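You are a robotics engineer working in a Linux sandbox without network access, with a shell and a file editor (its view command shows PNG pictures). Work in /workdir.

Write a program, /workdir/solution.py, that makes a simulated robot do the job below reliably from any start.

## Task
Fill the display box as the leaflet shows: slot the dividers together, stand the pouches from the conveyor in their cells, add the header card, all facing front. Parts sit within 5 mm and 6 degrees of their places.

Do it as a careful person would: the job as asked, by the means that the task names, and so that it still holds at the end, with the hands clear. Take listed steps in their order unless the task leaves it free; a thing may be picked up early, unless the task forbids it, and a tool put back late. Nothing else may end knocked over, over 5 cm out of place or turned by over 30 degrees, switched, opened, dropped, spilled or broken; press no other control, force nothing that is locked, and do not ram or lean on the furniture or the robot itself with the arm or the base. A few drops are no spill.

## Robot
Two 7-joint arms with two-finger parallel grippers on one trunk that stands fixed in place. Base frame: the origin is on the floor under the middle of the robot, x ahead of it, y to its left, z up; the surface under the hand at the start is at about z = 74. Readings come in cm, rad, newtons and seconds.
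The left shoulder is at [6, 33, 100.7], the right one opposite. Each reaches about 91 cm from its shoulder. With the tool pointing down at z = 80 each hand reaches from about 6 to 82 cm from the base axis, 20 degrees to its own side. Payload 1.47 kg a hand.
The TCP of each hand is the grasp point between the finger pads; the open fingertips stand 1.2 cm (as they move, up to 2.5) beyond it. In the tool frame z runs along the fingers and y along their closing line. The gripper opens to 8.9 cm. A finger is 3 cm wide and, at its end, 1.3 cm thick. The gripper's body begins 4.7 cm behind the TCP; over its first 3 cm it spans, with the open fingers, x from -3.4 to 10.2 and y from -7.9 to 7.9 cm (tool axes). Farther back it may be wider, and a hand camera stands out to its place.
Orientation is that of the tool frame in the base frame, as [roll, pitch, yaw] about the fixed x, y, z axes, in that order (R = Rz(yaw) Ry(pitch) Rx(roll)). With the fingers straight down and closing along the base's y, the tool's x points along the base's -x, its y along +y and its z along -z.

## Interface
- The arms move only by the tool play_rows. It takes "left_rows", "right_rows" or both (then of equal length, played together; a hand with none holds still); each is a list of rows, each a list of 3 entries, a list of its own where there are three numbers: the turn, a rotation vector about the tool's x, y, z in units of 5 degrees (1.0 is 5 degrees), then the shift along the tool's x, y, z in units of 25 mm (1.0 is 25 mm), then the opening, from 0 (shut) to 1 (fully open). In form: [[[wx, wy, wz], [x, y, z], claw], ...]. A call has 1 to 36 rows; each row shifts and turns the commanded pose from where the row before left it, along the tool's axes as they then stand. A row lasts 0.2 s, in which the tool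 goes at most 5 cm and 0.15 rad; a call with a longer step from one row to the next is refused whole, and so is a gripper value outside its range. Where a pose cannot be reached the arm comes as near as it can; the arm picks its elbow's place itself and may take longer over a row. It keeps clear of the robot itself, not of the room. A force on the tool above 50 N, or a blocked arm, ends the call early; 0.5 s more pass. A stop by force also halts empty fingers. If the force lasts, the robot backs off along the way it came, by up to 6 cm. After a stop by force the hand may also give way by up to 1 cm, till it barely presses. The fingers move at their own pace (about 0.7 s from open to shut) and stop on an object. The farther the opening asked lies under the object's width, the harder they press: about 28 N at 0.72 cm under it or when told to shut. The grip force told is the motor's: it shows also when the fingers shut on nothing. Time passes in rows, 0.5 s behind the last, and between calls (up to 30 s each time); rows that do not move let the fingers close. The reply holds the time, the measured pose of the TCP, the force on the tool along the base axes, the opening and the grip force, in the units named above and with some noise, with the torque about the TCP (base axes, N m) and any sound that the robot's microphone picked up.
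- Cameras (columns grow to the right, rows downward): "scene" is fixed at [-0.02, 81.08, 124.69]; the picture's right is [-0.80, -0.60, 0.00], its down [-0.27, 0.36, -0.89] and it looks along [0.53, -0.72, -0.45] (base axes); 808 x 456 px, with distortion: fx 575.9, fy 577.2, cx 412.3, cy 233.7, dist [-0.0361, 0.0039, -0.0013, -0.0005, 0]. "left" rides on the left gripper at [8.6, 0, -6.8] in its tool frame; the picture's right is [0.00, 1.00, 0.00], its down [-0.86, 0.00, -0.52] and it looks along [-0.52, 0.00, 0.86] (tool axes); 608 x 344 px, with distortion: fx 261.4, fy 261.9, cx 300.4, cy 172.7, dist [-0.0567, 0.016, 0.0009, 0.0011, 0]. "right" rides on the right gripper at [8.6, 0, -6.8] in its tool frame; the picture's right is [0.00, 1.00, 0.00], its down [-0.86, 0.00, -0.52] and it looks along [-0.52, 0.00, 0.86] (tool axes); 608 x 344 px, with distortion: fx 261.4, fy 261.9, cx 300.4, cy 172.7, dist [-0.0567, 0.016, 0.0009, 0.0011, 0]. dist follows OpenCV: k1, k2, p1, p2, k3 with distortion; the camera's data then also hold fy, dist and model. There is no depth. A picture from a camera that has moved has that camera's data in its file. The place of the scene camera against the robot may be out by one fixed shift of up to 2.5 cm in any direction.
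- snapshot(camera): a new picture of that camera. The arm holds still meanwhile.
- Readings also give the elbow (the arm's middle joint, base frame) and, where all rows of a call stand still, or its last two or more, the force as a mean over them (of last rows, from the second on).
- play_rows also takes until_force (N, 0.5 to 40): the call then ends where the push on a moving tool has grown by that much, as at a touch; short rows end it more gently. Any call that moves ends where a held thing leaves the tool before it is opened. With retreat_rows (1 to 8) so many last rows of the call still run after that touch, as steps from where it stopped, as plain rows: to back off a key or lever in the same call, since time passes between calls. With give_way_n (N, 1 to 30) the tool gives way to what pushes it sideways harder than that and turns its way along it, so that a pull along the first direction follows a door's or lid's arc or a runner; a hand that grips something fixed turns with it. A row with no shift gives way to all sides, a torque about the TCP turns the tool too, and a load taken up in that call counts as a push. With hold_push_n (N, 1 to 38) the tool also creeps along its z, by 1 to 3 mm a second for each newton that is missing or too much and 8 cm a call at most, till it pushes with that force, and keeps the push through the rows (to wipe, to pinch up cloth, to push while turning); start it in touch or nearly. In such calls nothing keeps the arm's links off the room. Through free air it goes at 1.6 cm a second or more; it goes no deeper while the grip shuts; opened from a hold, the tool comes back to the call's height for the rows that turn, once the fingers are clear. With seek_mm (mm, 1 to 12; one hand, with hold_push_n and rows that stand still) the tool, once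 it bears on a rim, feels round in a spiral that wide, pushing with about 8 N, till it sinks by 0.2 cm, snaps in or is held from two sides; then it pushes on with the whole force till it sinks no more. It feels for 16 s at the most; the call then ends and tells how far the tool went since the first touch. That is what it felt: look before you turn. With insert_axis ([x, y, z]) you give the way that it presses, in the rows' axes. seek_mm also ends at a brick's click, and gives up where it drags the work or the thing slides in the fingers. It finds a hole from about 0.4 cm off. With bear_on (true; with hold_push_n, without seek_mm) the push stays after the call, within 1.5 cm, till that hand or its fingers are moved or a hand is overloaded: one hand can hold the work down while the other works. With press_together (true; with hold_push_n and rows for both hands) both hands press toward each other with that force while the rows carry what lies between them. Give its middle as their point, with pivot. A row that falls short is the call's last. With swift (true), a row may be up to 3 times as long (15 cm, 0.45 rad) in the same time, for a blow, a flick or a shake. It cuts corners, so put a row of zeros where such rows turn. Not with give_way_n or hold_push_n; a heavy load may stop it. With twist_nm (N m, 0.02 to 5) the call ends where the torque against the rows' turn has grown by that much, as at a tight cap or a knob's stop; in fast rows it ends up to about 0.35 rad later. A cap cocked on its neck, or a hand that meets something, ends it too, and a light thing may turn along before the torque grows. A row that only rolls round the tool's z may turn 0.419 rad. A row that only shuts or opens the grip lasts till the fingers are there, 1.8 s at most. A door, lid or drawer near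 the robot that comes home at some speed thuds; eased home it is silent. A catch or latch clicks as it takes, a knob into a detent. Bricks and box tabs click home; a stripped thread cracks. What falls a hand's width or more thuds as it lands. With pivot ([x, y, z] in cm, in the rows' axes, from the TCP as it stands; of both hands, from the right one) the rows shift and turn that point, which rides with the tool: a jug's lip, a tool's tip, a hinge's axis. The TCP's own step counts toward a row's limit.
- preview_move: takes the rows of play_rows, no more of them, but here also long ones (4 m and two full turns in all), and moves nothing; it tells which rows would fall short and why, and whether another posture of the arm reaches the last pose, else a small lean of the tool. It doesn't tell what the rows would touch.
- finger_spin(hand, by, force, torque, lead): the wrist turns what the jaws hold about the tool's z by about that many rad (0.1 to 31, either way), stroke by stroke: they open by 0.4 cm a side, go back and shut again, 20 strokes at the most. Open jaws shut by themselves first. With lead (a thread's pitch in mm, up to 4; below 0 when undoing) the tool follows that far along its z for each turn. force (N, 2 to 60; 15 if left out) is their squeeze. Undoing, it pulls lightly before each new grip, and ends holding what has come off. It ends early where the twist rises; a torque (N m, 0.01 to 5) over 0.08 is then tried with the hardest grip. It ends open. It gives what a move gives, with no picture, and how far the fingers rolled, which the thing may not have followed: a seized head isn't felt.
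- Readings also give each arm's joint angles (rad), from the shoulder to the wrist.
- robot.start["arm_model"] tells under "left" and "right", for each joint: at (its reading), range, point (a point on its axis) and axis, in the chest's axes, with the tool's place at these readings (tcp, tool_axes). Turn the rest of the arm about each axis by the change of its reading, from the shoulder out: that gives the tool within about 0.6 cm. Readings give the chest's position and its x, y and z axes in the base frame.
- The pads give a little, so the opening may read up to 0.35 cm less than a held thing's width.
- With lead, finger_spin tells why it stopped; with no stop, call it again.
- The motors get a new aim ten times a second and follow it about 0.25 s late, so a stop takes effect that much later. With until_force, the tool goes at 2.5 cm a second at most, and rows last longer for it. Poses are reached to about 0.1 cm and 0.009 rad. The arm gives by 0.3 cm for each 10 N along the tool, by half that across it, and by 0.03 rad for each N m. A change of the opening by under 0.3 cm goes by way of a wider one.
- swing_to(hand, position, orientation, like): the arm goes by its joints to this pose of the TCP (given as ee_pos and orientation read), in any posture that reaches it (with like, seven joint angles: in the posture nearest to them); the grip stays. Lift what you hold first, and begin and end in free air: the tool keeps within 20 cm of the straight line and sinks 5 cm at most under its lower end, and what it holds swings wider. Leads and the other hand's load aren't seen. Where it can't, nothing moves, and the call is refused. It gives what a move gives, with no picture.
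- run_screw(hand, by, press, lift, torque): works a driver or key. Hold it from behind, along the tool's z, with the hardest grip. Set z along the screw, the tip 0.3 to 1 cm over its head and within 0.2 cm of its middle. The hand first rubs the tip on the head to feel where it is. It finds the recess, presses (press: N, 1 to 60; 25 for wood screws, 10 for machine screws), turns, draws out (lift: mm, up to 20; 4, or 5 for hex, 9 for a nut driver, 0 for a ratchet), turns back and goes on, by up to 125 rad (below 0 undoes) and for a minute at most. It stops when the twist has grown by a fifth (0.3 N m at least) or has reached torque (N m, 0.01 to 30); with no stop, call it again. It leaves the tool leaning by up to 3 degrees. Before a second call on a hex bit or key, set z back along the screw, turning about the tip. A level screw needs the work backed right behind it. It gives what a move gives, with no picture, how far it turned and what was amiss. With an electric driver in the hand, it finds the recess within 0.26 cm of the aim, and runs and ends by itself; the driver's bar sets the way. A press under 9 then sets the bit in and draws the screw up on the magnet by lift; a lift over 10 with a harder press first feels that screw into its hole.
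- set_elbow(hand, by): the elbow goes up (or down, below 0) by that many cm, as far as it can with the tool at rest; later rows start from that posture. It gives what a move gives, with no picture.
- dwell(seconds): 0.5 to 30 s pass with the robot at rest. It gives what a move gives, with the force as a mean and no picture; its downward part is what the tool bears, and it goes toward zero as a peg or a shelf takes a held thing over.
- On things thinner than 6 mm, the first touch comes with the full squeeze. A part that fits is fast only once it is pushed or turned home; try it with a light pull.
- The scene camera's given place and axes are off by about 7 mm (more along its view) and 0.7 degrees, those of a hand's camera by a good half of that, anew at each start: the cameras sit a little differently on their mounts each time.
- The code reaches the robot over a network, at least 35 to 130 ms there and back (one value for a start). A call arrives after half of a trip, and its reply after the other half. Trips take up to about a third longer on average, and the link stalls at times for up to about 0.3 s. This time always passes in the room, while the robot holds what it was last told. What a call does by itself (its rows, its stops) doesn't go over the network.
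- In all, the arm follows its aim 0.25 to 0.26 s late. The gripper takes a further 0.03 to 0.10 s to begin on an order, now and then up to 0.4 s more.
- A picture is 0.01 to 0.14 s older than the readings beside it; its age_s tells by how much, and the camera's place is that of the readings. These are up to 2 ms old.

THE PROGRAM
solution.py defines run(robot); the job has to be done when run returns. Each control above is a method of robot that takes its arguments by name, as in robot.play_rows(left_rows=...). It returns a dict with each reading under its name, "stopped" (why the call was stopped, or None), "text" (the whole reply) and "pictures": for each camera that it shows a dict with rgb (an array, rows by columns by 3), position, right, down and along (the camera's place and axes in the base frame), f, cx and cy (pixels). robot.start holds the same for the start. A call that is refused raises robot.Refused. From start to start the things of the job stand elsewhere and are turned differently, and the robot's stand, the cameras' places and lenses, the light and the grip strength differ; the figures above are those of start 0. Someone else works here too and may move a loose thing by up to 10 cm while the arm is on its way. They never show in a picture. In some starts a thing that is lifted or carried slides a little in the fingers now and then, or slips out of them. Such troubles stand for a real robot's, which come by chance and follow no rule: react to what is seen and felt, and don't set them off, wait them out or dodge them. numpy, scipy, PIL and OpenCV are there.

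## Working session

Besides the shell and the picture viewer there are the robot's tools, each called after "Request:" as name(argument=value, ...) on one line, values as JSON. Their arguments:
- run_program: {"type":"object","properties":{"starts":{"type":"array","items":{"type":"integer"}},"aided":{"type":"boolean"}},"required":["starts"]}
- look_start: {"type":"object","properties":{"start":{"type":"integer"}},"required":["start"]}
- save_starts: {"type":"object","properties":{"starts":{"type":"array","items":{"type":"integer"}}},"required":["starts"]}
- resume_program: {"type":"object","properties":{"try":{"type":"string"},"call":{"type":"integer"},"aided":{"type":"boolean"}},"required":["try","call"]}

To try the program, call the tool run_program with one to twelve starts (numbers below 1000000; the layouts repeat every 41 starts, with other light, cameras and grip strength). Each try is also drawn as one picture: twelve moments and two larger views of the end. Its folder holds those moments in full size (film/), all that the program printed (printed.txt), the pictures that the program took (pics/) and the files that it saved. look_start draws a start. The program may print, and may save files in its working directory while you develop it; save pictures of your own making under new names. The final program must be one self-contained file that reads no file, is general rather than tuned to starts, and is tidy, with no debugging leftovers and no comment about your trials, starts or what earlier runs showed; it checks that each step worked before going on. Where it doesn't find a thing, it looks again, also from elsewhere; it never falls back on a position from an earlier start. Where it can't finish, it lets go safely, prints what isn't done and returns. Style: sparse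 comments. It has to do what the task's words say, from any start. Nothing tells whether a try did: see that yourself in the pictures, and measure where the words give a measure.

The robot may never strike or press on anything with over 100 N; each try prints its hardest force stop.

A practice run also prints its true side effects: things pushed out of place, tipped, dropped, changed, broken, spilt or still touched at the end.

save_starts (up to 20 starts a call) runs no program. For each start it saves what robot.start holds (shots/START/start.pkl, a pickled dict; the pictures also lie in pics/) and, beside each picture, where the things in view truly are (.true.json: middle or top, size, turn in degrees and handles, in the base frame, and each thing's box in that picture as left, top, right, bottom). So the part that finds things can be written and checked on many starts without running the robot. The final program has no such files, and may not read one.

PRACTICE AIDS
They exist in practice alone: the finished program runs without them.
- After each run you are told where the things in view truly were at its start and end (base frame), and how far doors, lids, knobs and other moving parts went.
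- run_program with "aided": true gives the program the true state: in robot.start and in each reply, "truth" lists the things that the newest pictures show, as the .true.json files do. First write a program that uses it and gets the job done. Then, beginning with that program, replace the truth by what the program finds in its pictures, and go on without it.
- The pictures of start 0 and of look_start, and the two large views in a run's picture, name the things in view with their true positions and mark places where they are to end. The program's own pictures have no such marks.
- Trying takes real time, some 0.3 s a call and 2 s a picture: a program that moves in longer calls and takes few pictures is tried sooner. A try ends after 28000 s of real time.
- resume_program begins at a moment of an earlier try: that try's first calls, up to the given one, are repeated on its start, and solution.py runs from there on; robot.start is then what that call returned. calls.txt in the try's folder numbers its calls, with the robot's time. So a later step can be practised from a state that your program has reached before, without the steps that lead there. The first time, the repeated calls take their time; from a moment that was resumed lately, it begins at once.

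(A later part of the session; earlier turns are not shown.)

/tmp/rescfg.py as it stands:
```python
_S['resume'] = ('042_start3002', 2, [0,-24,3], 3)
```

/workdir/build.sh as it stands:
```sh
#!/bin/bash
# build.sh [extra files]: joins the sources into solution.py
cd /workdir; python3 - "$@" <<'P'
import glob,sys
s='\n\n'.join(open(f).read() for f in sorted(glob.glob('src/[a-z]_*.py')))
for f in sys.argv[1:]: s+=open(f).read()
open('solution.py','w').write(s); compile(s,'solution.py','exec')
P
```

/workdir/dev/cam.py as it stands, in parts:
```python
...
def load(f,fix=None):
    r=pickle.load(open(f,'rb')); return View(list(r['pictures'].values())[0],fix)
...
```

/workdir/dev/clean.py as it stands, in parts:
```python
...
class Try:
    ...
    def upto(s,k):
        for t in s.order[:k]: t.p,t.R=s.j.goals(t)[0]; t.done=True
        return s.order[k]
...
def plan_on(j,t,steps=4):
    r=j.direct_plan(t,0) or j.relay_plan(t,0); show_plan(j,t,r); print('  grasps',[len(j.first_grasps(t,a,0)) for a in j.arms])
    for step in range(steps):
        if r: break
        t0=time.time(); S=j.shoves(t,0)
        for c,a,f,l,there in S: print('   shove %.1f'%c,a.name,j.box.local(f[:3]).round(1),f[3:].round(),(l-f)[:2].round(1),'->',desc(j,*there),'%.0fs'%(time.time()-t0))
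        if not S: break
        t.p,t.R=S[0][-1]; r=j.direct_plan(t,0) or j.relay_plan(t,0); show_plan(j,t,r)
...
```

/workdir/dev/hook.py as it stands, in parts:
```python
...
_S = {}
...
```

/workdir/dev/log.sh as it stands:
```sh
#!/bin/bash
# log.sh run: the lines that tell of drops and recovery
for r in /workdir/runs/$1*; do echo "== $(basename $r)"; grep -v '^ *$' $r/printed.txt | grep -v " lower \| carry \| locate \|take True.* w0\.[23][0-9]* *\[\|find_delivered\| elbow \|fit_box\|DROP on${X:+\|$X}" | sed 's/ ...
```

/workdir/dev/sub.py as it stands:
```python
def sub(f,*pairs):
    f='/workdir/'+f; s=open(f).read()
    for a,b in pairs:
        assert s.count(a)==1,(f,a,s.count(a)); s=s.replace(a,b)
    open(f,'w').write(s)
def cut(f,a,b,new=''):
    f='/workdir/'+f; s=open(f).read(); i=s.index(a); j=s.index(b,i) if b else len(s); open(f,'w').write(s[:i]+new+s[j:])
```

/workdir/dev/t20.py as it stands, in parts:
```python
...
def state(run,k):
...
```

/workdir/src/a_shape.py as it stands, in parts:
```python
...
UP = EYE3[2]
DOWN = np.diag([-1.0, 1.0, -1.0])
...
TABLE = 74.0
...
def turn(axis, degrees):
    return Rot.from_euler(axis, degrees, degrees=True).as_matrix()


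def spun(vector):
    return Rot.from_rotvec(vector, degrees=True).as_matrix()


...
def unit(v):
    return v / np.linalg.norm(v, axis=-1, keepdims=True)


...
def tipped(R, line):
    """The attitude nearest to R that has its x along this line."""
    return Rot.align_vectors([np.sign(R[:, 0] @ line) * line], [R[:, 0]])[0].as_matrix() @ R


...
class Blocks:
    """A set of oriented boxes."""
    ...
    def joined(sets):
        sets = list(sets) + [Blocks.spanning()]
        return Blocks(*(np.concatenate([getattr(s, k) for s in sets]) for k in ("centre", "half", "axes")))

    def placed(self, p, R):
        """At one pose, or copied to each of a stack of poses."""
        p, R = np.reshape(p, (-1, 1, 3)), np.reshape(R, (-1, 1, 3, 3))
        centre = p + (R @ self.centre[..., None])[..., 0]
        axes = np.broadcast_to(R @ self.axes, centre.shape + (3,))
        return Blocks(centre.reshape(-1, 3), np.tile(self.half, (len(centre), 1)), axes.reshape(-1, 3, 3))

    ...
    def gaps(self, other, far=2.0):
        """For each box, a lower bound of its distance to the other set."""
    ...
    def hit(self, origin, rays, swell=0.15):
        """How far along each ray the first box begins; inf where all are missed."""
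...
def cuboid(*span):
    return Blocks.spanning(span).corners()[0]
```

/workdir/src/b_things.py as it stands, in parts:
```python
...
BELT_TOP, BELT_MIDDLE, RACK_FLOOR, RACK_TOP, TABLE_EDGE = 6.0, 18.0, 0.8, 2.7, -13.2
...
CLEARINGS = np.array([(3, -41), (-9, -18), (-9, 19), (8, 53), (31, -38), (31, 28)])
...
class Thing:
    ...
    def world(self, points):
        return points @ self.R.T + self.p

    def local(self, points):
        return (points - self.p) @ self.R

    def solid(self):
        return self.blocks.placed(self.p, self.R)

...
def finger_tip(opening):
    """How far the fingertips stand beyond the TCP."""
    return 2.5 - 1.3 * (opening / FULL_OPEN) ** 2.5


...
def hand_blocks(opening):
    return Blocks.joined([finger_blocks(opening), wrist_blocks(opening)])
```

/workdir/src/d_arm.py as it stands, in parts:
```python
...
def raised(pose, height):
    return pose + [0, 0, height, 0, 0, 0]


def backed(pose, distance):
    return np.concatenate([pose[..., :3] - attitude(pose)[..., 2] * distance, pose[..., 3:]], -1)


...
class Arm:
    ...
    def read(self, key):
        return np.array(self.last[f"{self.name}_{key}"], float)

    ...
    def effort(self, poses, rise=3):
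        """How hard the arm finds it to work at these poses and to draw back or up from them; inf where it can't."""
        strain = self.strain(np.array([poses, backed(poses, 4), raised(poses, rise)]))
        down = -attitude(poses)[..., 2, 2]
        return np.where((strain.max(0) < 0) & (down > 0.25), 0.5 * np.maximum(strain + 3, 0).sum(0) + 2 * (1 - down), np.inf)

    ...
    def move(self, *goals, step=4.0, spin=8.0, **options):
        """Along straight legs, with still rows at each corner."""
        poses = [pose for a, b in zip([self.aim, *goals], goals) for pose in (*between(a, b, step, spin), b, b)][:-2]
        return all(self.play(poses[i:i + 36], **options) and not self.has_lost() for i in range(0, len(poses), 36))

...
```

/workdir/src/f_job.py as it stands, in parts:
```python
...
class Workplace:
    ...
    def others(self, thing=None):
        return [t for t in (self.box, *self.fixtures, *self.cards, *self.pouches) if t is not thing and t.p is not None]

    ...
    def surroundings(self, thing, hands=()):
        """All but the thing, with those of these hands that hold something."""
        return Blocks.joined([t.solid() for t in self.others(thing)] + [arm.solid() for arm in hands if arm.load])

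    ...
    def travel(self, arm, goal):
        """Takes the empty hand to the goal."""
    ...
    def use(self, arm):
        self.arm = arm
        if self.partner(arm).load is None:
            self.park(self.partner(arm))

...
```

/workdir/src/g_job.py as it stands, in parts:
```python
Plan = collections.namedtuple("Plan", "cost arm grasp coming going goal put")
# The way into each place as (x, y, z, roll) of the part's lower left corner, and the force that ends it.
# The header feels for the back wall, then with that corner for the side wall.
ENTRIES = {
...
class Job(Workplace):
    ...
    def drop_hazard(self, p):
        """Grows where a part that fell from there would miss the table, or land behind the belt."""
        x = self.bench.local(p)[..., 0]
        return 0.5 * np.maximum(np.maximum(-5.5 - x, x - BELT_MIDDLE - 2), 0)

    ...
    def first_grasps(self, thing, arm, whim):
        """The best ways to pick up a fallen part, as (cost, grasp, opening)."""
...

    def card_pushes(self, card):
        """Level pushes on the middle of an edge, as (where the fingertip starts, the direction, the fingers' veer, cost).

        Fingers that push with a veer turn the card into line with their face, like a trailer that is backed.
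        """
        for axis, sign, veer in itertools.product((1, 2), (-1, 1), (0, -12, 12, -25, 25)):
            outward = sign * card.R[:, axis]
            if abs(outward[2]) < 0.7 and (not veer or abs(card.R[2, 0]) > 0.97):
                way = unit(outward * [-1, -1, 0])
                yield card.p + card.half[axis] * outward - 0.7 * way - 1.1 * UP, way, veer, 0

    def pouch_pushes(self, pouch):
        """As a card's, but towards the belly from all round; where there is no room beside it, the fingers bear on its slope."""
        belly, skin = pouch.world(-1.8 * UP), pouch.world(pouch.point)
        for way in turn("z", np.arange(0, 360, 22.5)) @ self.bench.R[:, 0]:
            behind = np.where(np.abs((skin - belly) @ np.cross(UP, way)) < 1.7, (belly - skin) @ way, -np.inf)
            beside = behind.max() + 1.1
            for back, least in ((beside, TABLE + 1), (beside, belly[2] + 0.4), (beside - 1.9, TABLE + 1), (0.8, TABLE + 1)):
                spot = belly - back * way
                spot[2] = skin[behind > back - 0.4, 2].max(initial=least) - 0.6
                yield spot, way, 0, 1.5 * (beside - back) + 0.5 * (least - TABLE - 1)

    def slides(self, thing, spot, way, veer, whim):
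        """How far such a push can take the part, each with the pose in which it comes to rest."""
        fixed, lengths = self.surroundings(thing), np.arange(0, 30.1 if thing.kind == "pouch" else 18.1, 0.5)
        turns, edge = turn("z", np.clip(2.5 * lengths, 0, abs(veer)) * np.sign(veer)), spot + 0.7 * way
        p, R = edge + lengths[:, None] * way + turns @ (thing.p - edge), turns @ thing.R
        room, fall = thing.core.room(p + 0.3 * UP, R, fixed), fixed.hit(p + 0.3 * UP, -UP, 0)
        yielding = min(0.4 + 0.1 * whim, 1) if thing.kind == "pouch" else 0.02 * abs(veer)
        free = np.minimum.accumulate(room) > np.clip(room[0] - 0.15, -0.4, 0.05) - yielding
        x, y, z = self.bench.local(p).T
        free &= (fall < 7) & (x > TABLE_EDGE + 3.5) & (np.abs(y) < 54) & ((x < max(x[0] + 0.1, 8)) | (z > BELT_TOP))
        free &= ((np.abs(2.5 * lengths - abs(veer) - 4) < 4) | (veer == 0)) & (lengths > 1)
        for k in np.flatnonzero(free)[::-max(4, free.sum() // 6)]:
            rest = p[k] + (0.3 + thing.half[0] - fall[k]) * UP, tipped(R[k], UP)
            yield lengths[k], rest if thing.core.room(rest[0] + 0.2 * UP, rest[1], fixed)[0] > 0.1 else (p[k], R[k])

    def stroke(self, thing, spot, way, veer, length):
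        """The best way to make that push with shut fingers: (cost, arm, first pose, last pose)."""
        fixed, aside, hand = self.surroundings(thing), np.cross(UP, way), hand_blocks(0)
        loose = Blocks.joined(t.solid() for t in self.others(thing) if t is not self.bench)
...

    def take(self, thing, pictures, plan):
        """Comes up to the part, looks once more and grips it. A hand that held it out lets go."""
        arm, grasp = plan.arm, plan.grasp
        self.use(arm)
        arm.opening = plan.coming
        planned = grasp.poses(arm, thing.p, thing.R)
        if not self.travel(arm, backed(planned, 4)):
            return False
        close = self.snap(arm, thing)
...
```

```bash
cd /workdir && cat dev/stage.py dev/resume.py; cat dev/t16.py | head -20; cat dev/t25.py
```

```text
# ---- practice only: put a part down somewhere awkward, as if it had slipped ----
_STARTS = {0: [40.3, 22.7, 108.1, 37.5, -11.4, 107.4], 1: [42.8, 34.1, 101.1, 50.1, -2.6, 108.3], 2: [41.3, 20.8, 108.1, 44.5, -12.6, 102.1], 3: [46.8, 37.2, 109.3, 38.8, -5.1, 109.1], 4: [34.8, 18.0, 110.2, 37.6, -10.8, 106.8], 5: [41.7, 20.0, 105.5, 41.7, -20.0, 102.0], 6: [38.3, 26.0, 106.7, 45.0, -10.7, 105.0], 7: [38.7, 30.8, 105.7, 45.1, -10.5, 104.3], 8: [43.5, 15.7, 103.5, 34.1, -19.2, 111.0], 9: [42.6, 18.1, 104.6, 42.1, -19.3, 102.9], 10: [38.0, 9.5, 107.4, 41.6, -20.3, 104.0], 11: [44.0, 14.2, 100.2, 35.1, -60.5, 110.4], 12: [40.2, 23.0, 108.1, 42.7, -17.8, 106.1], 13: [42.5, 18.4, 103.9, 32.9, -62.7, 111.3], 14: [39.1, 24.7, 107.3, 44.7, -12.1, 103.1], 15: [45.5, 34.5, 105.8, 44.5, -12.8, 100.6], 16: [42.9, 17.4, 101.0, 39.5, -24.0, 105.8], 17: [42.4, 18.4, 100.8, 41.0, -21.5, 105.3], 18: [36.3, 28.7, 111.6, 37.3, -11.8, 111.1], 19: [41.2, 21.0, 104.5, 34.7, -18.2, 110.1], 20: [38.0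, 26.4, 110.9, 38.0, -9.4, 108.2], 21: [43.7, 23.5, 110.1, 42.1, -19.2, 106.6], 22: [42.6, 32.2, 101.6, 46.1, -4.1, 110.2], 23: [40.9, 21.6, 104.6, 43.0, -17.3, 107.1], 24: [36.9, 13.1, 108.9, 42.7, -17.8, 108.0], 25: [40.2, 23.0, 106.4, 44.6, -12.5, 101.8], 26: [40.4, 22.6, 103.9, 43.1, -16.8, 106.9], 27: [36.3, 14.6, 111.6, 42.9, -17.3, 100.6], 28: [40.0, 23.2, 108.0, 44.8, -11.8, 103.2], 29: [38.2, 8.8, 111.5, 41.8, -19.9, 104.5], 30: [46.6, 64.8, 101.1, 41.5, -20.4, 107.2], 31: [35.1, 60.5, 100.8, 41.1, -21.2, 109.2], 32: [40.7, 22.1, 105.9, 37.9, -9.9, 108.2], 33: [38.5, 25.8, 110.8, 37.4, -11.5, 109.6], 34: [42.4, 18.6, 101.5, 41.1, -21.3, 104.2], 35: [35.0, 60.6, 103.7, 41.8, -19.9, 106.5], 36: [43.9, 30.4, 102.2, 38.1, -8.9, 108.0], 37: [35.8, 15.8, 111.2, 42.0, -19.5, 101.7], 38: [36.8, 13.4, 108.3, 41.1, -21.3, 102.6], 39: [39.3, 24.4, 106.9, 45.6, -8.0, 102.0], 40: [35.8, 15.9, 108.7, 42.4, -18.6, 107.6]}
_STAGE = {}
_G = dict(todo=None, order=None)
_assign = Job.assign
def _assign2(j):
    order = _assign(j); s = j.robot.start; here = np.r_[s['left_ee_pos'], s['right_ee_pos']]
    n = min(_STARTS, key=lambda k: np.abs(here - _STARTS[k]).sum()); plan = _STAGE[n]; _log('START', n)
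    _G['todo'] = {id(order[k]): v for k, v in plan.items() if v}
    return [order[k] for k in plan]
Job.assign = _assign2
_carry = Job.carry
def _carry2(j, arm, goal, *via):
    spec = _G['todo'].pop(id(arm.load), None); t = arm.load
    if spec is None: return _carry(j, arm, goal, *via)
    x, y, foot, yaw, lean = spec; best = None
    for flip in (0, 180):
        R = j.box.R @ turn('z', yaw + flip) @ turn('y', lean * (-1 if flip else 1)); low = t.hull[np.argsort(t.hull @ R[2])[:2]].mean(0) * [0, 0, 1]
        p = j.box.world(np.array([x, y, foot])) - R @ low; pose = j.holding_at(arm, p, R); c = arm.strain(pose) + 3 * bool(flip) * (t.kind in ('pouch', 'header card'))
        if best is None or c < best[0]: best = c, pose
    r = _carry(j, arm, raised(best[1], 2)) and arm.move(best[1], step=1); j.follow_load(arm); _log('STAGED', r, spec)
    arm.load = None; arm.grip(3.5); arm.move(backed(arm.aim, 4.5), step=2); arm.grip(0); arm.load = t
    return False
Job.carry = _carry2
_fit = Job.fit
def _fit2(j, t):
    try: _fit(j, t); _log('FITTED', _cmp(t))
    except Stuck as e:
        _log('STUCK', e, _cmp(t))
        for a in j.arms:
            if a.load: j.put_aside(a)
Job.fit = _fit2
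_beginnings = Job.beginnings
def _beginnings2(j, t, arm, *a):
    cost, coming = _beginnings(j, t, arm, *a); spec = _G['todo'].get(id(t))
    return cost + (20 if spec and arm.side * (spec[1] + j.box.p[1]) < 0 else 0), coming
Job.beginnings = _beginnings2

# ---- practice only: goes on from a moment of a clean try ----
def _resumed(robot):
    name, k, where, upto = _S['resume']; start = pickle.load(open(f"/workdir/shots/{name.split('start')[1]}/start.pkl", 'rb'))
    robot.start = start; j = Job(robot); r = robot.dwell(seconds=.5)
    P, M = pickle.load(open(f'/workdir/runs/{name}/state.pkl', 'rb'))
    for t, q in zip([j.box] + j.cards + j.pouches, P): t.p, t.R = q
    for a, m in zip(j.arms, M): a.mount[:] = m; a.last = r; a.aim_here(); a.opening = float(a.read('width'))
    for x in j.fixtures: x.p, x.R = j.box.p, j.box.R
    j.unsurveyed = Blocks.spanning(); order = j.assign(); j.grips = 1; j.arm = min(j.arms, key=lambda a: a.aim[2])
    for t in order[:k]: t.p, t.R = j.goals(t)[0]; t.done = True
    if 'prepare' in _S: _S['prepare'](j, order)
    t = order[k]; t.p, t.fallen = j.box.world(np.array(where, float)), True
    try:
        for t in order[k:upto]: j.fit(t); t.done = True; _log('FITTED', _cmp(t))
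    except Stuck as e: _log('STUCK', e, _cmp(t))
    j.withdraw()
_run = _resumed
_S['limit'] = 400; _S['shoves'] = 1
import sys; sys.argv=['x','021_start29']
exec(open('/workdir/dev/replan.py').read())
def case(run,ks,idx):
    j,W=job_at(run,ks[0]); t=W[idx]; P=[run_pic(run,k) for k in ks]
    tr=[u for u in P[0].d['truth'] if t.kind.split()[0] in u['name'] and not any(o.p is not None and o is not t and np.linalg.norm(o.p-u['centre'])<.8 for o in W)]
    return j,W,t,P,tr
def desc(j,p,R): return f"{j.box.local(p).round(2)} y{wrap(np.degrees(np.arctan2(R[1,1],R[0,1]))-180):.0f} t{np.degrees(np.arccos(R[2,2])):.0f}"
def wire(P,t,p,R,scale=2):
    im=cv2.resize(np.clip(P.image[:,:,::-1],0,255).astype(np.uint8),None,fx=scale,fy=scale,interpolation=cv2.INTER_CUBIC)
    for u in P.project(p+t.rim[:,:3]@R.T): cv2.circle(im,tuple(((u+.5)*scale).astype(int).tolist()),1,(0,255,0),-1)
    return im
if __name__=='__main__':
  ims=[]
  for run,ks in (('021_start27',(28,29)),('021_start28',(43,44)),('021_start29',(35,36)),('021_start31',(34,35))):
    d=run_pic(run,ks[0]).d; idx=[i for i,x in enumerate(d['things']) if x[1] is None][0]
    j,W,t,P,tr=case(run,ks,idx); t0=time.time()
    r=j.search(t,P,(None,EYE3)); print(run,[(j.box.local(np.array(u['centre'])).round(1),u['yaw'],u['tilt']) for u in tr],'%.1fs'%(time.time()-t0))
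    for s,p,R in r[:4]: print('   %.0f'%s,desc(j,p,R))
    E=Evidence(t,P,j.others(t)); w=E.creased[0][2].max(0).astype(np.float32)
    ims.append(np.hstack([wire(P[0],t,*r[0][1:],1),cv2.cvtColor(np.clip(100+60*w,0,255).astype(np.uint8),cv2.COLOR_GRAY2BGR)]))
import sys; A2=sys.argv[1:]; sys.argv=sys.argv[:1]
exec(open('/workdir/dev/t20.py').read())
for run,k in zip(A2[::2],map(int,A2[1::2])):
    j,t,ok=state(run,k); print(run,desc(j,t.p,t.R),j.direct_plan(t,0) or j.relay_plan(t,0) is not None, j.postpone(t))
    t=[o for o in j.pouches if not j.is_standing(o)][0]
    for o in j.pouches:
        if o.place[0][0]>-1 and o is not t: o.p,o.R=j.goals(o)[0]
    r=j.direct_plan(t,0) or j.relay_plan(t,0); show_plan(j,t,r)
    for step in range(4):
        if r: break
        t0=time.time(); S=j.shoves(t,0)
        for c,a,f,l,there in S: print('   shove %.1f'%c,a.name,j.box.local(f[:3]).round(1),f[3:].round(),(l-f)[:2].round(1),'->',desc(j,*there),'%.0fs'%(time.time()-t0))
        if not S: break
        t.p,t.R=S[0][-1]; r=j.direct_plan(t,0) or j.relay_plan(t,0); show_plan(j,t,r)
```

```bash
cd /workdir && python3 - <<'EOF'
s=open('src/g_job.py').read()
a=s.index('    def card_pushes'); b=s.index('    def take(self')
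s=s[:a]+'''    def card_pushes(self, card):
        """Level pushes on the middle of an edge, and drags on the face of a card that lies flat.

        Fingers that push with a veer turn the card into line with their face, like a trailer that is backed.
        """
        flatness = abs(card.R[2, 0])
        for axis, sign, veer in itertools.product((1, 2), (-1, 1), (0, -12, 12, -25, 25)):
            outward = sign * card.R[:, axis]
            if abs(outward[2]) < 0.7 and (not veer or flatness > 0.97):
                way = unit(outward * [-1, -1, 0])
                yield Push(card.p + card.half[axis] * outward - 0.7 * way - 1.1 * UP, way, veer, False, 0)
        if flatness > 0.9:
            for way in turn("z", np.arange(0, 360, 45)) @ self.bench.R[:, 0]:
                yield Push(card.p + 0.15 * UP, way, 0, True, 20 * (1 - flatness))

    def pouch_pushes(self, pouch):
        """Towards the belly from all round; where there is no room beside it, the fingers bear on its slope."""
        belly, skin = pouch.world(-1.8 * UP), pouch.world(pouch.point)
        for way in turn("z", np.arange(0, 360, 22.5)) @ self.bench.R[:, 0]:
            behind = np.where(np.abs((skin - belly) @ np.cross(UP, way)) < 1.7, (belly - skin) @ way, -np.inf)
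            beside = behind.max() + 1.1
            for back, least in ((beside, TABLE + 1), (beside, belly[2] + 0.4), (beside - 1.9, TABLE + 1), (0.8, TABLE + 1)):
                spot = belly - back * way
                spot[2] = skin[behind > back - 0.4, 2].max(initial=least) - 0.6
                yield Push(spot, way, 0, False, 1.5 * (beside - back) + 0.5 * (least - TABLE - 1))

    def slides(self, thing, push, whim):
        """How far such a push can take the part, each with the pose in which it comes to rest."""
        fixed, lengths, veer = self.surroundings(thing), np.arange(0, 30.1 if thing.kind == "pouch" else 18.1, 0.5), abs(push.veer)
        turns, edge = turn("z", np.clip(2.5 * lengths, 0, veer) * np.sign(push.veer)), push.spot + 0.7 * push.way
        p, R = edge + lengths[:, None] * push.way + turns @ (thing.p - edge), turns @ thing.R
        room, fall = thing.core.room(p + 0.3 * UP, R, fixed), fixed.hit(p + 0.3 * UP, -UP, 0)
        yielding = min(0.4 + 0.1 * whim, 1) if thing.kind == "pouch" else 0.02 * veer + min(0.1 + 0.15 * whim, 0.7) * push.drags
        free = np.minimum.accumulate(room) > np.clip(room[0] - 0.15, -0.4, 0.05) - yielding
        x, y, z = self.bench.local(p).T
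        free &= (fall < 7) & (x > TABLE_EDGE + 3.5) & (np.abs(y) < 54) & ((x < max(x[0] + 0.1, 8)) | (z > BELT_TOP))
        free &= ((np.abs(2.5 * lengths - veer - 4) < 4) | (veer == 0)) & (lengths > 1)
        for k in np.flatnonzero(free)[::-max(4, free.sum() // 6)]:
            rest = p[k] + (0.3 + thing.half[0] - fall[k]) * UP, tipped(R[k], UP)
            yield lengths[k], rest if thing.core.room(rest[0] + 0.2 * UP, rest[1], fixed)[0] > 0.1 else (p[k], R[k])

    def stroke(self, thing, push, length):
        """The best way to make that push with shut fingers: (cost, arm, first pose, last pose)."""
        spot, way, veer, drags, _ = push
        fixed, aside, hand = self.surroundings(thing), np.cross(UP, way), hand_blocks(0)
        loose = Blocks.joined(t.solid() for t in self.others(thing) if t is not self.bench)
        options, asides = [], [(0, 0)] if veer else list(itertools.product((0, -15, 15, -30, 30), (0, -0.9, 0.9)))
        for yaw, forward, (lean, offset) in itertools.product((0, 90, 180, 270), (0, 20), asides):
            R = turn("z", veer) @ spun(forward * aside) @ spun(lean * way) @ np.array([way, aside, UP]).T @ turn("z", yaw) @ DOWN
            tip = cuboid(-1.5, 1.5, -1.3, 1.3, finger_tip(0), finger_tip(0)) @ R.T
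            bearing = tip[tip[:, 2] < tip[:, 2].min() + 0.05].mean(0) if drags else tip.mean(0) + np.ptp(tip @ way) / 2 * way
            p = spot + offset * aside - bearing
            floor = spot[2] + 1.6 - fixed.hit(p + tip + 1.6 * UP, -UP, 0).min()
            p[2] = max(floor, spot[2]) - tip[:, 2].min()
            track = p + np.linspace(0, length + 0.7 * (not drags), 8 + int(length / 3))[:, None] * way
            bites = hand.room(p - 0.2 * UP if drags else p + 2 * way + 0.12 * UP, R, thing.core.placed(thing.p, thing.R))[0] < 0
            if bites and hand.room(track + 0.45 * UP, R, fixed).min() > 0.3:
                room = min(hand.room(track, R, loose).min(), 1.5)
                cost = 0.05 * (forward + 2 * abs(lean)) + abs(offset) + 3 * (1.5 - room) if room > 0.6 else np.inf
                for arm in self.arms:
                    poses = arm.poses(track, np.tile(R, (len(track), 1, 1)), arm.bearing(track.mean(0)) + 180)
                    options.append((cost + arm.effort(poses).max(), arm, poses[0], poses[-1]))
        return min(options, key=lambda option: option[0], default=(np.inf,))

    @contextlib.contextmanager
    def supposing(self, thing, pose):
        here, (thing.p, thing.R) = (thing.p, thing.R), pose
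        yield
        thing.p, thing.R = here

    def shoves(self, thing, whim):
        """The best pushes that take a lying part to where it can be gripped, or at least into the open."""
        def awkwardness(there):
            with self.supposing(thing, there):
                grips = [way[0] for arm in self.arms for way in self.first_grasps(thing, arm, 0)]
                if grips:
                    return min(grips) - 2 * np.log(len(grips))
                if thing.kind == "pouch":
                    return 60 + np.linalg.norm(self.bench.local(thing.p)[:2] - CLEARINGS, axis=1).min()
                return 60 + (5 - fixed.gaps(thing.solid(), 5)).sum()

        fixed, options = self.surroundings(thing), []
        for push in list(self.pouch_pushes(thing) if thing.kind == "pouch" else self.card_pushes(thing)):
            tried = sum(np.linalg.norm(p - thing.p) < 1.2 and old.way @ push.way > 0.9 and old.drags == push.drags for p, old in thing.pushes)
            for length, there in list(self.slides(thing, push, whim))[::-1]:
                cost, *stroke = self.stroke(thing, push, length)
                if not np.isfinite(cost):
                    break
                cost += push.doubt + 25 * tried + awkwardness(there) + 0.1 * length + whim * self.rng.random()
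                options.append((cost, push, *stroke, there))
        return sorted(options, key=lambda option: option[0])[:3]

    def shove(self, thing, whim):
        soft = thing.kind == "pouch"
        for _, push, arm, first, last, there in self.shoves(thing, whim):
            self.use(arm)
            arm.opening, play = 0, 1 if soft else 0.5 * push.drags
            if self.travel(arm, raised(first, 4)):
                thing.pushes.append((thing.p, push))
                arm.move(raised(first, 0.8 + play), step=0.6, until_force=3)
                touches = not arm.move(raised(first, -0.15 - 0.5 * push.drags), step=0.08, until_force=2)
                if arm.aim[2] < first[2] + 0.3 + play:
                    feel = {"until_force": 15, "hold_push_n": 2 + push.drags} if touches and not soft else {"until_force": 7}
                    arm.move(np.r_[last[:2], arm.aim[2], last[3:]], step=0.5, **feel)
                    thing.p, thing.R = there
                clear = raised(arm.aim, 0.5) if push.drags else arm.aim + 0.4 * unit(first - last)
                arm.move(clear, raised(clear, 4.5), step=1)
                return True
        return False

'''+s[b:]
s=s.replace('''goal put")
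''','''goal put")
Push = collections.namedtuple("Push", "spot way veer drags doubt")
''',1)
open('src/g_job.py','w').write(s)
EOF
sed -i "s/for c,a,f,l,there in S: print('   shove %.1f'%c,/for c,pu,a,f,l,there in S: print('   %s %.1f'%('drag' if pu.drags else 'push',c),/" dev/clean.py
cat > dev/t35.py <<'EOF'
# t35.py k "[(x,y,z,yaw,roll),...]": plans for a divider that lies there, with k parts done
exec(open('/workdir/dev/clean.py').read())
T=Try(sys.argv[3] if len(sys.argv)>3 else '042_start3008'); j=T.j; t=T.upto(int(sys.argv[1]))
for x,y,z,a,r in eval(sys.argv[2]):
    t.R=turn('z',a)@turn('y',r); t.p=j.box.world(np.array([x,y,z])); t.pushes=[]; print('CASE',x,y,z,a,r,'room %.1f'%t.core.room(t.p,t.R,j.surroundings(t))[0]); plan_on(j,t,3)
EOF
(python3 dev/t35.py 1 "[(2.5,27.7,2.85,0,90),(2.5,25,2.85,0,90)]" > /tmp/a0 2>&1 & python3 dev/t35.py 2 "[(3.6,-16.9,.9,-79,100),(8.2,-17.1,.8,-84,103)]" > /tmp/a1 2>&1; wait); cat /tmp/a0 /tmp/a1 | cut -c1-150
```

```text
CASE 2.5 27.7 2.85 0 90 room -0.0
  plan None
  grasps [0, 0]
   drag 5.5 left [ 1.5 27.3  6.2] [281. -23. -28.] [ 0.  10.5] -> [ 2.5  38.2   2.85] y-90 t90 n[ 0.  0. -1.] 7s
   drag 5.5 left [ 1.5 27.3  6.2] [281. -23. -28.] [ 0. 13.] -> [ 2.5  40.7   2.85] y-90 t90 n[ 0.  0. -1.] 7s
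   drag 5.5 left [ 1.5 27.3  6.2] [281. -23. -28.] [ 0.  15.5] -> [ 2.5  43.2   2.85] y-90 t90 n[ 0.  0. -1.] 7s
  plan ('offer', 7.8, 'left', np.float64(5.5), array([90., 15.,  0.]), array([-0.88,  9.32, -0.  ]))
CASE 2.5 25 2.85 0 90 room -0.2
  plan None
  grasps [0, 0]
   drag 6.6 left [ 1.5 24.6  6.2] [281. -23. -28.] [ 0. 13.] -> [ 2.5  38.    2.85] y-90 t90 n[ 0.  0. -1.] 5s
   drag 6.6 left [ 1.5 24.6  6.2] [281. -23. -28.] [ 0.  15.5] -> [ 2.5  40.5   2.85] y-90 t90 n[ 0.  0. -1.] 5s
   drag 6.6 left [ 1.5 24.6  6.2] [281. -23. -28.] [ 0. 18.] -> [ 2.5  43.    2.85] y-90 t90 n[ 0.  0. -1.] 5s
  plan ('offer', 7.7, 'left', np.float64(5.5), array([270., -30.,  -0.]), array([-0.79,  7.26, -0.  ]))
CASE 3.6 -16.9 0.9 -79 100 room -0.2
  plan None
  grasps [0, 0]
   drag -1.1 left [  3.6 -16.9   3.6] [90.  0. -0.] [-13.   0.] -> [ -9.4 -16.9   0.9] y-169 t100 n[-0.03  0.17 -0.98] 9s
   drag 1.1 left [  3.6 -16.9   3.6] [90.  0. -0.] [-11.   0.] -> [ -7.4 -16.9   0.9] y-169 t100 n[-0.03  0.17 -0.98] 9s
   drag 2.2 left [  3.6 -16.9   3.6] [90.  0. -0.] [-9.  0.] -> [ -5.4 -16.9   0.9] y-169 t100 n[-0.03  0.17 -0.98] 9s
  plan ('offer', 7.0, 'left', np.float64(5.5), array([191.,  -0.,  10.]), array([-2.46, -4.6 , -0.  ]))
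CASE 8.2 -17.1 0.8 -84 103 room 0.0
  plan None
  grasps [0, 0]
   drag -0.3 left [  8.2 -17.1   3.5] [90.  0. -0.] [-17.5   0. ] -> [ -9.3 -17.1   0.8] y-174 t103 n[-0.02  0.22 -0.97] 6s
   drag 2.5 left [  8.2 -17.1   3.5] [90.  0. -0.] [-15.   0.] -> [ -6.8 -17.1   0.8] y-174 t103 n[-0.02  0.22 -0.97] 6s
   drag 2.9 left [  8.2 -17.1   3.5] [90.  0. -0.] [-12.5   0. ] -> [ -4.3 -17.1   0.8] y-174 t103 n[-0.02  0.22 -0.97] 6s
  plan ('offer', 7.2, 'left', np.float64(5.5), array([186.,  -0.,  13.]), array([-2.46, -4.6 , -0.  ]))
```

```bash
cd /workdir && python3 - <<'EOF'
exec(open('/workdir/dev/sub.py').read())
sub('src/g_job.py',('''awkwardness(there) + 0.1 * length + whim''','''awkwardness(there) + self.drop_hazard(there[0]) + 0.1 * length + whim'''))
s=open('dev/resume.py').read()
s=s.replace("name, k, where, upto = _S['resume'];","name, k, where, upto = _S['resume'] if isinstance(_S['resume'], tuple) else _S['resume'][min(_S['resume'], key=lambda t: abs(t - robot.start['time']))];")
open('dev/resume.py','w').write(s)
EOF
cat > dev/mkstate.py <<'EOF'
# state.pkl for a hooked try: mkstate.py run picture
import pickle,sys,glob,numpy as np
d='/workdir/runs/'+sys.argv[1]; k=int(sys.argv[2]); L=lambda n:pickle.load(open(f'{d}/p{n:03d}.pkl','rb'))
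P=[(p,R) for _,p,R in L(17)['things']]; P[0]=L(k)['things'][0][1:]; M={}
for n in range(14,k+1): M[L(n)['hand']]=L(n)['mount']
M.setdefault('right',L(8)['mount']); pickle.dump((P,[M['left'],M['right']]),open(d+'/state.pkl','wb')); c=L(k)['call']; print(c,[l for l in open(d+'/calls.txt') if l.split()[0]==str(c)],M)
EOF
python3 dev/mkstate.py 049_start2202 44; python3 dev/mkstate.py 049_start2204 29; grep -n "right'\]\|hand" /dev/null; python3 -c "
import pickle
print([ (n,pickle.load(open(f'/workdir/runs/049_start2204/p{n:03d}.pkl','rb'))['hand'][0],pickle.load(open(f'/workdir/runs/049_start2204/p{n:03d}.pkl','rb'))['mount'][0].round(2)) for n in range(4,20)])"
```

```text
178 ['178 466.7 s snapshot\n'] {'left': array([-0.07940643,  0.24282944,  0.32640864, -0.03467287,  0.32818574,
       -0.38078545]), 'right': array([ 0.04791824, -0.17503878,  0.95789699,  0.11128981,  0.11386148,
       -0.01048984])}
94 ['94 215.4 s snapshot\n'] {'left': array([-0.38351413, -0.30111139, -1.20466384, -0.10884594, -0.18210869,
        0.08130098]), 'right': array([ 0.14772661,  0.09318295,  0.43797334, -0.07976323, -0.27989156,
       -0.45035234])}
[(4, 'r', np.float64(0.0)), (5, 'r', np.float64(0.0)), (6, 'r', np.float64(0.15)), (7, 'r', np.float64(0.15)), (8, 'r', np.float64(0.15)), (9, 'l', np.float64(0.0)), (10, 'l', np.float64(0.0)), (11, 'l', np.float64(0.0)), (12, 'l', np.float64(0.0)), (13, 'l', np.float64(0.0)), (14, 'l', np.float64(-0.38)), (15, 'l', np.float64(-0.38)), (16, 'l', np.float64(-0.38)), (17, 'l', np.float64(-0.38)), (18, 'l', np.float64(-0.38)), (19, 'l', np.float64(-0.38))]
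```

Request:
save_starts(starts=[2202,2204])

```text
shots/2202: start.pkl, pics/000_scene.true.json, pics/000_right.true.json, pics/000_left.true.json
shots/2204: start.pkl, pics/000_scene.true.json, pics/000_right.true.json, pics/000_left.true.json
```

```bash
cd /workdir && echo "_S['resume'] = {466.7: ('049_start2202', 2, [0,-11,8], 3), 215.4: ('049_start2204', 1, [0,24,8], 2)}" > /tmp/rescfg.py; ./build.sh dev/hook.py dev/resume.py /tmp/rescfg.py
```

```text
(no output)
```

Request:
resume_program(try="049_start2204", call=94, aided=true)

```text
start 2204: the program ran to its end; ended at 471 s after 73 calls; force stops 0; side effects: long strip is still touched; picture: runs/051_start2204/film.png
truly, at the start (base frame, cm): long divider strip middle [41.5, 30.5, 77.5], turned -90.0 degrees; short divider strip middle [44.0, -27.0, 77.6], turned -90.0 degrees; long divider strip middle [47.0, 30.5, 77.5], turned -90.0 degrees; short divider strip middle [50.0, -27.0, 77.6], turned -90.0 degrees; header card middle [52.9, 30.5, 83.8], turned -90.0 degrees; mini pouch middle [66.7, 37.9, 85.5], turned -6.0 degrees; mini pouch middle [64.7, 29.9, 85.5], turned -101.0 degrees; mini pouch middle [65.1, 19.9, 85.5], turned -89.0 degrees; mini pouch middle [61.3, 7.8, 85.5], turned 121.0 degrees; mini pouch middle [65.0, -1.5, 85.5], turned -87.0 degrees; mini pouch middle [64.7, -10.9, 85.5], turned -102.0 degrees; mini pouch middle [64.3, -20.2, 85.5], turned -97.0 degrees; mini pouch middle [65.0, -29.4, 85.5], turned -81.0 degrees; mini pouch middle [65.7, -44.1, 85.5], turned -131.0 degrees; display box middle [47.4, 0.0, 77.7], turned -90.0 degrees
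truly, at the end (base frame, cm): long divider strip middle [49.2, 0.0, 77.1], turned -90.0 degrees; short divider strip middle [44.0, -27.0, 77.6], turned -90.0 degrees; long divider strip middle [13.3, 3.0, 16.2], turned 164.0 degrees; short divider strip middle [50.0, -27.0, 77.6], turned -90.0 degrees; header card middle [52.9, 30.5, 83.8], turned -90.0 degrees; mini pouch middle [66.7, 37.9, 85.5], turned -6.0 degrees; mini pouch middle [64.7, 29.9, 85.5], turned -101.0 degrees; mini pouch middle [65.1, 19.9, 85.5], turned -89.0 degrees; mini pouch middle [61.3, 7.8, 85.5], turned 121.0 degrees; mini pouch middle [65.0, -1.5, 85.5], turned -87.0 degrees; mini pouch middle [64.7, -10.9, 85.5], turned -102.0 degrees; mini pouch middle [64.3, -20.2, 85.5], turned -97.0 degrees; mini pouch middle [65.0, -29.4, 85.5], turned -81.0 degrees
```

```bash
cd /workdir; N=30 W=150 dev/log.sh 050
```

```text
== 050*grep: /workdir/runs/050*/printed.txt: No such file or directory
```

```bash
cd /workdir && grep -v '^ *$' runs/051_start2204/printed.txt | head -24 | cut -c1-170
```

```text
 217.6 c4 p1 elbow {'hand': 'left', 'by': 30} [-13.63, 39.0, 122.01]
 222.8 c6 p2 search 529 [ 1.2 23.8  4.5] t85 | 498 [ 1.6 23.8  2. ] t89 TRUE ['[ 1.2 23.7  4.6] y-86 T91'] [9.7s]
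 237.4 c10 p4 search 989 [ 1.2 23.6  4.4] t90 | 908 [ 1.4 23.7  2.1] t89 TRUE ['[ 1.2 23.7  4.6] y-86 T91'] [16.6s]
 237.4 c10 p4 pin_down True long divider at [ 1.3 23.7  4.5] y94 t91 ERR [ 0.07  0.   -0.13] dy-180 T91 [3.0s]
 237.4 c10 p4 locate long divider at [ 1.3 23.7  4.5] y94 t91 ERR [ 0.07  0.   -0.13] dy-180 T91 doubt [0.03 0.04 1.06 0.22] [32.0s]
 237.4 c10 p4 relay_plan ((13.1), 'left', 0.3, 32, ([ -4., -35.,  24.])) [17.2s]
 279.1 c15 p5 take True left [107.  46.  57.] long divider at [ 1.3 23.7  4.5] y94 t91 ERR [ 0.07  0.   -0.31] dy-180 T99 w1.12  [0.5s]
 293.4 c17 p5 play left FAIL None want [ 45.35  -6.41  89.34 200.97 -19.66  24.86] off [  0.09   0.81  -0.05 -62.51  43.25  21.27] spare 21.1 roll 54/52 bend 116/55 [0.0s
 295.5 c19 p5 play left FAIL None want [ 44.93 -10.42  90.71 263.42 -63.26   3.25] off [   0.53    4.78    0.04 -124.74   86.32   42.48] spare 20.8 roll 55/50 bend 110/56
 295.5 c19 p5 carry False long divider at [-5.8  0.8 14.7] y144 t134 ERR [ 0.02  0.17 -0.18] dy-179 T134 w0.27 [1.1s]
 298.4 c21 p5 play left FAIL None want [ 52.3   52.24  91.73 251.29  23.06  45.72] off [  -6.8   -56.78    0.71 -108.13    0.2     0.07] spare 20.3 roll 57/49 bend 110/60
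 300.8 c23 p5 play left FAIL None want [ 51.21  52.77  92.29 251.29  23.06  45.72] off [  -5.56  -56.88    1.76 -105.73    0.36    0.04] spare 19.7 roll 57/48 bend 112/63
 300.8 c23 p5 carry False long divider at [-6.3  1.8 18. ] y150 t134 ERR [ 0.01  0.17 -0.21] dy-179 T134 w0.27 [1.3s]
 304.6 c24 p5 play left FAIL None want [ 45.65  -4.11  85.05 145.56  23.42  45.76] off [ 0.12  0.41  5.52  0.9   0.69 -0.56] spare 20.5 roll 60/53 bend 112/60 [0.0s]
 306.6 c26 p5 HEARD ['heard: thud']
 306.6 c26 p5 play left FAIL None want [ 42.62  -5.11  93.47 146.46  24.12  45.21] off [ 2.98  1.45 -2.65  0.46  0.    0.  ] spare 20.4 roll 61/53 bend 112/60 [0.0s]
 306.6 c26 p5 put_aside [-1.48 -3.65 16.82] [1.4s]
 316.7 c28 p5 unwind left [-0.65 -0.33 -0.01  1.99 -0.    1.48 -0.13] [0.0s]
 322.0 c31 p6 elbow {'hand': 'left', 'by': 30} [-7.83, 38.64, 126.51]
 326.2 c33 p7 search -6 [-11.    1.6  12.3] t90 | -38 [ 15.9 -12.2  12.1] t112 TRUE ['[-33.8   3.  -57.8] y164 T99'] [4.1s]
 343.3 c41 p11 search 46 [ -6.7 -27.4  10.9] t75 | 36 [ -3.8 -28.4   8.6] t124 TRUE ['[-33.8   3.  -57.8] y164 T99'] [14.2s]
 365.7 c43 p11 elbow {'hand': 'right', 'by': 30} [-1.61, -36.55, 129.45]
 370.3 c47 p13 search -37 [ 23.4 -38.7  11.3] t12 | -38 [ 23.5 -41.    6.9] t90 TRUE ['[-33.8   3.  -57.8] y164 T99'] [10.5s]
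 370.3 c47 p13 confirm NO long divider at [ 22.4 -39.   13.5] y119 t164 ERR [ 20.26 -39.03  10.42] dy-151 T0 [69.74  0.59] [0.1s]
```

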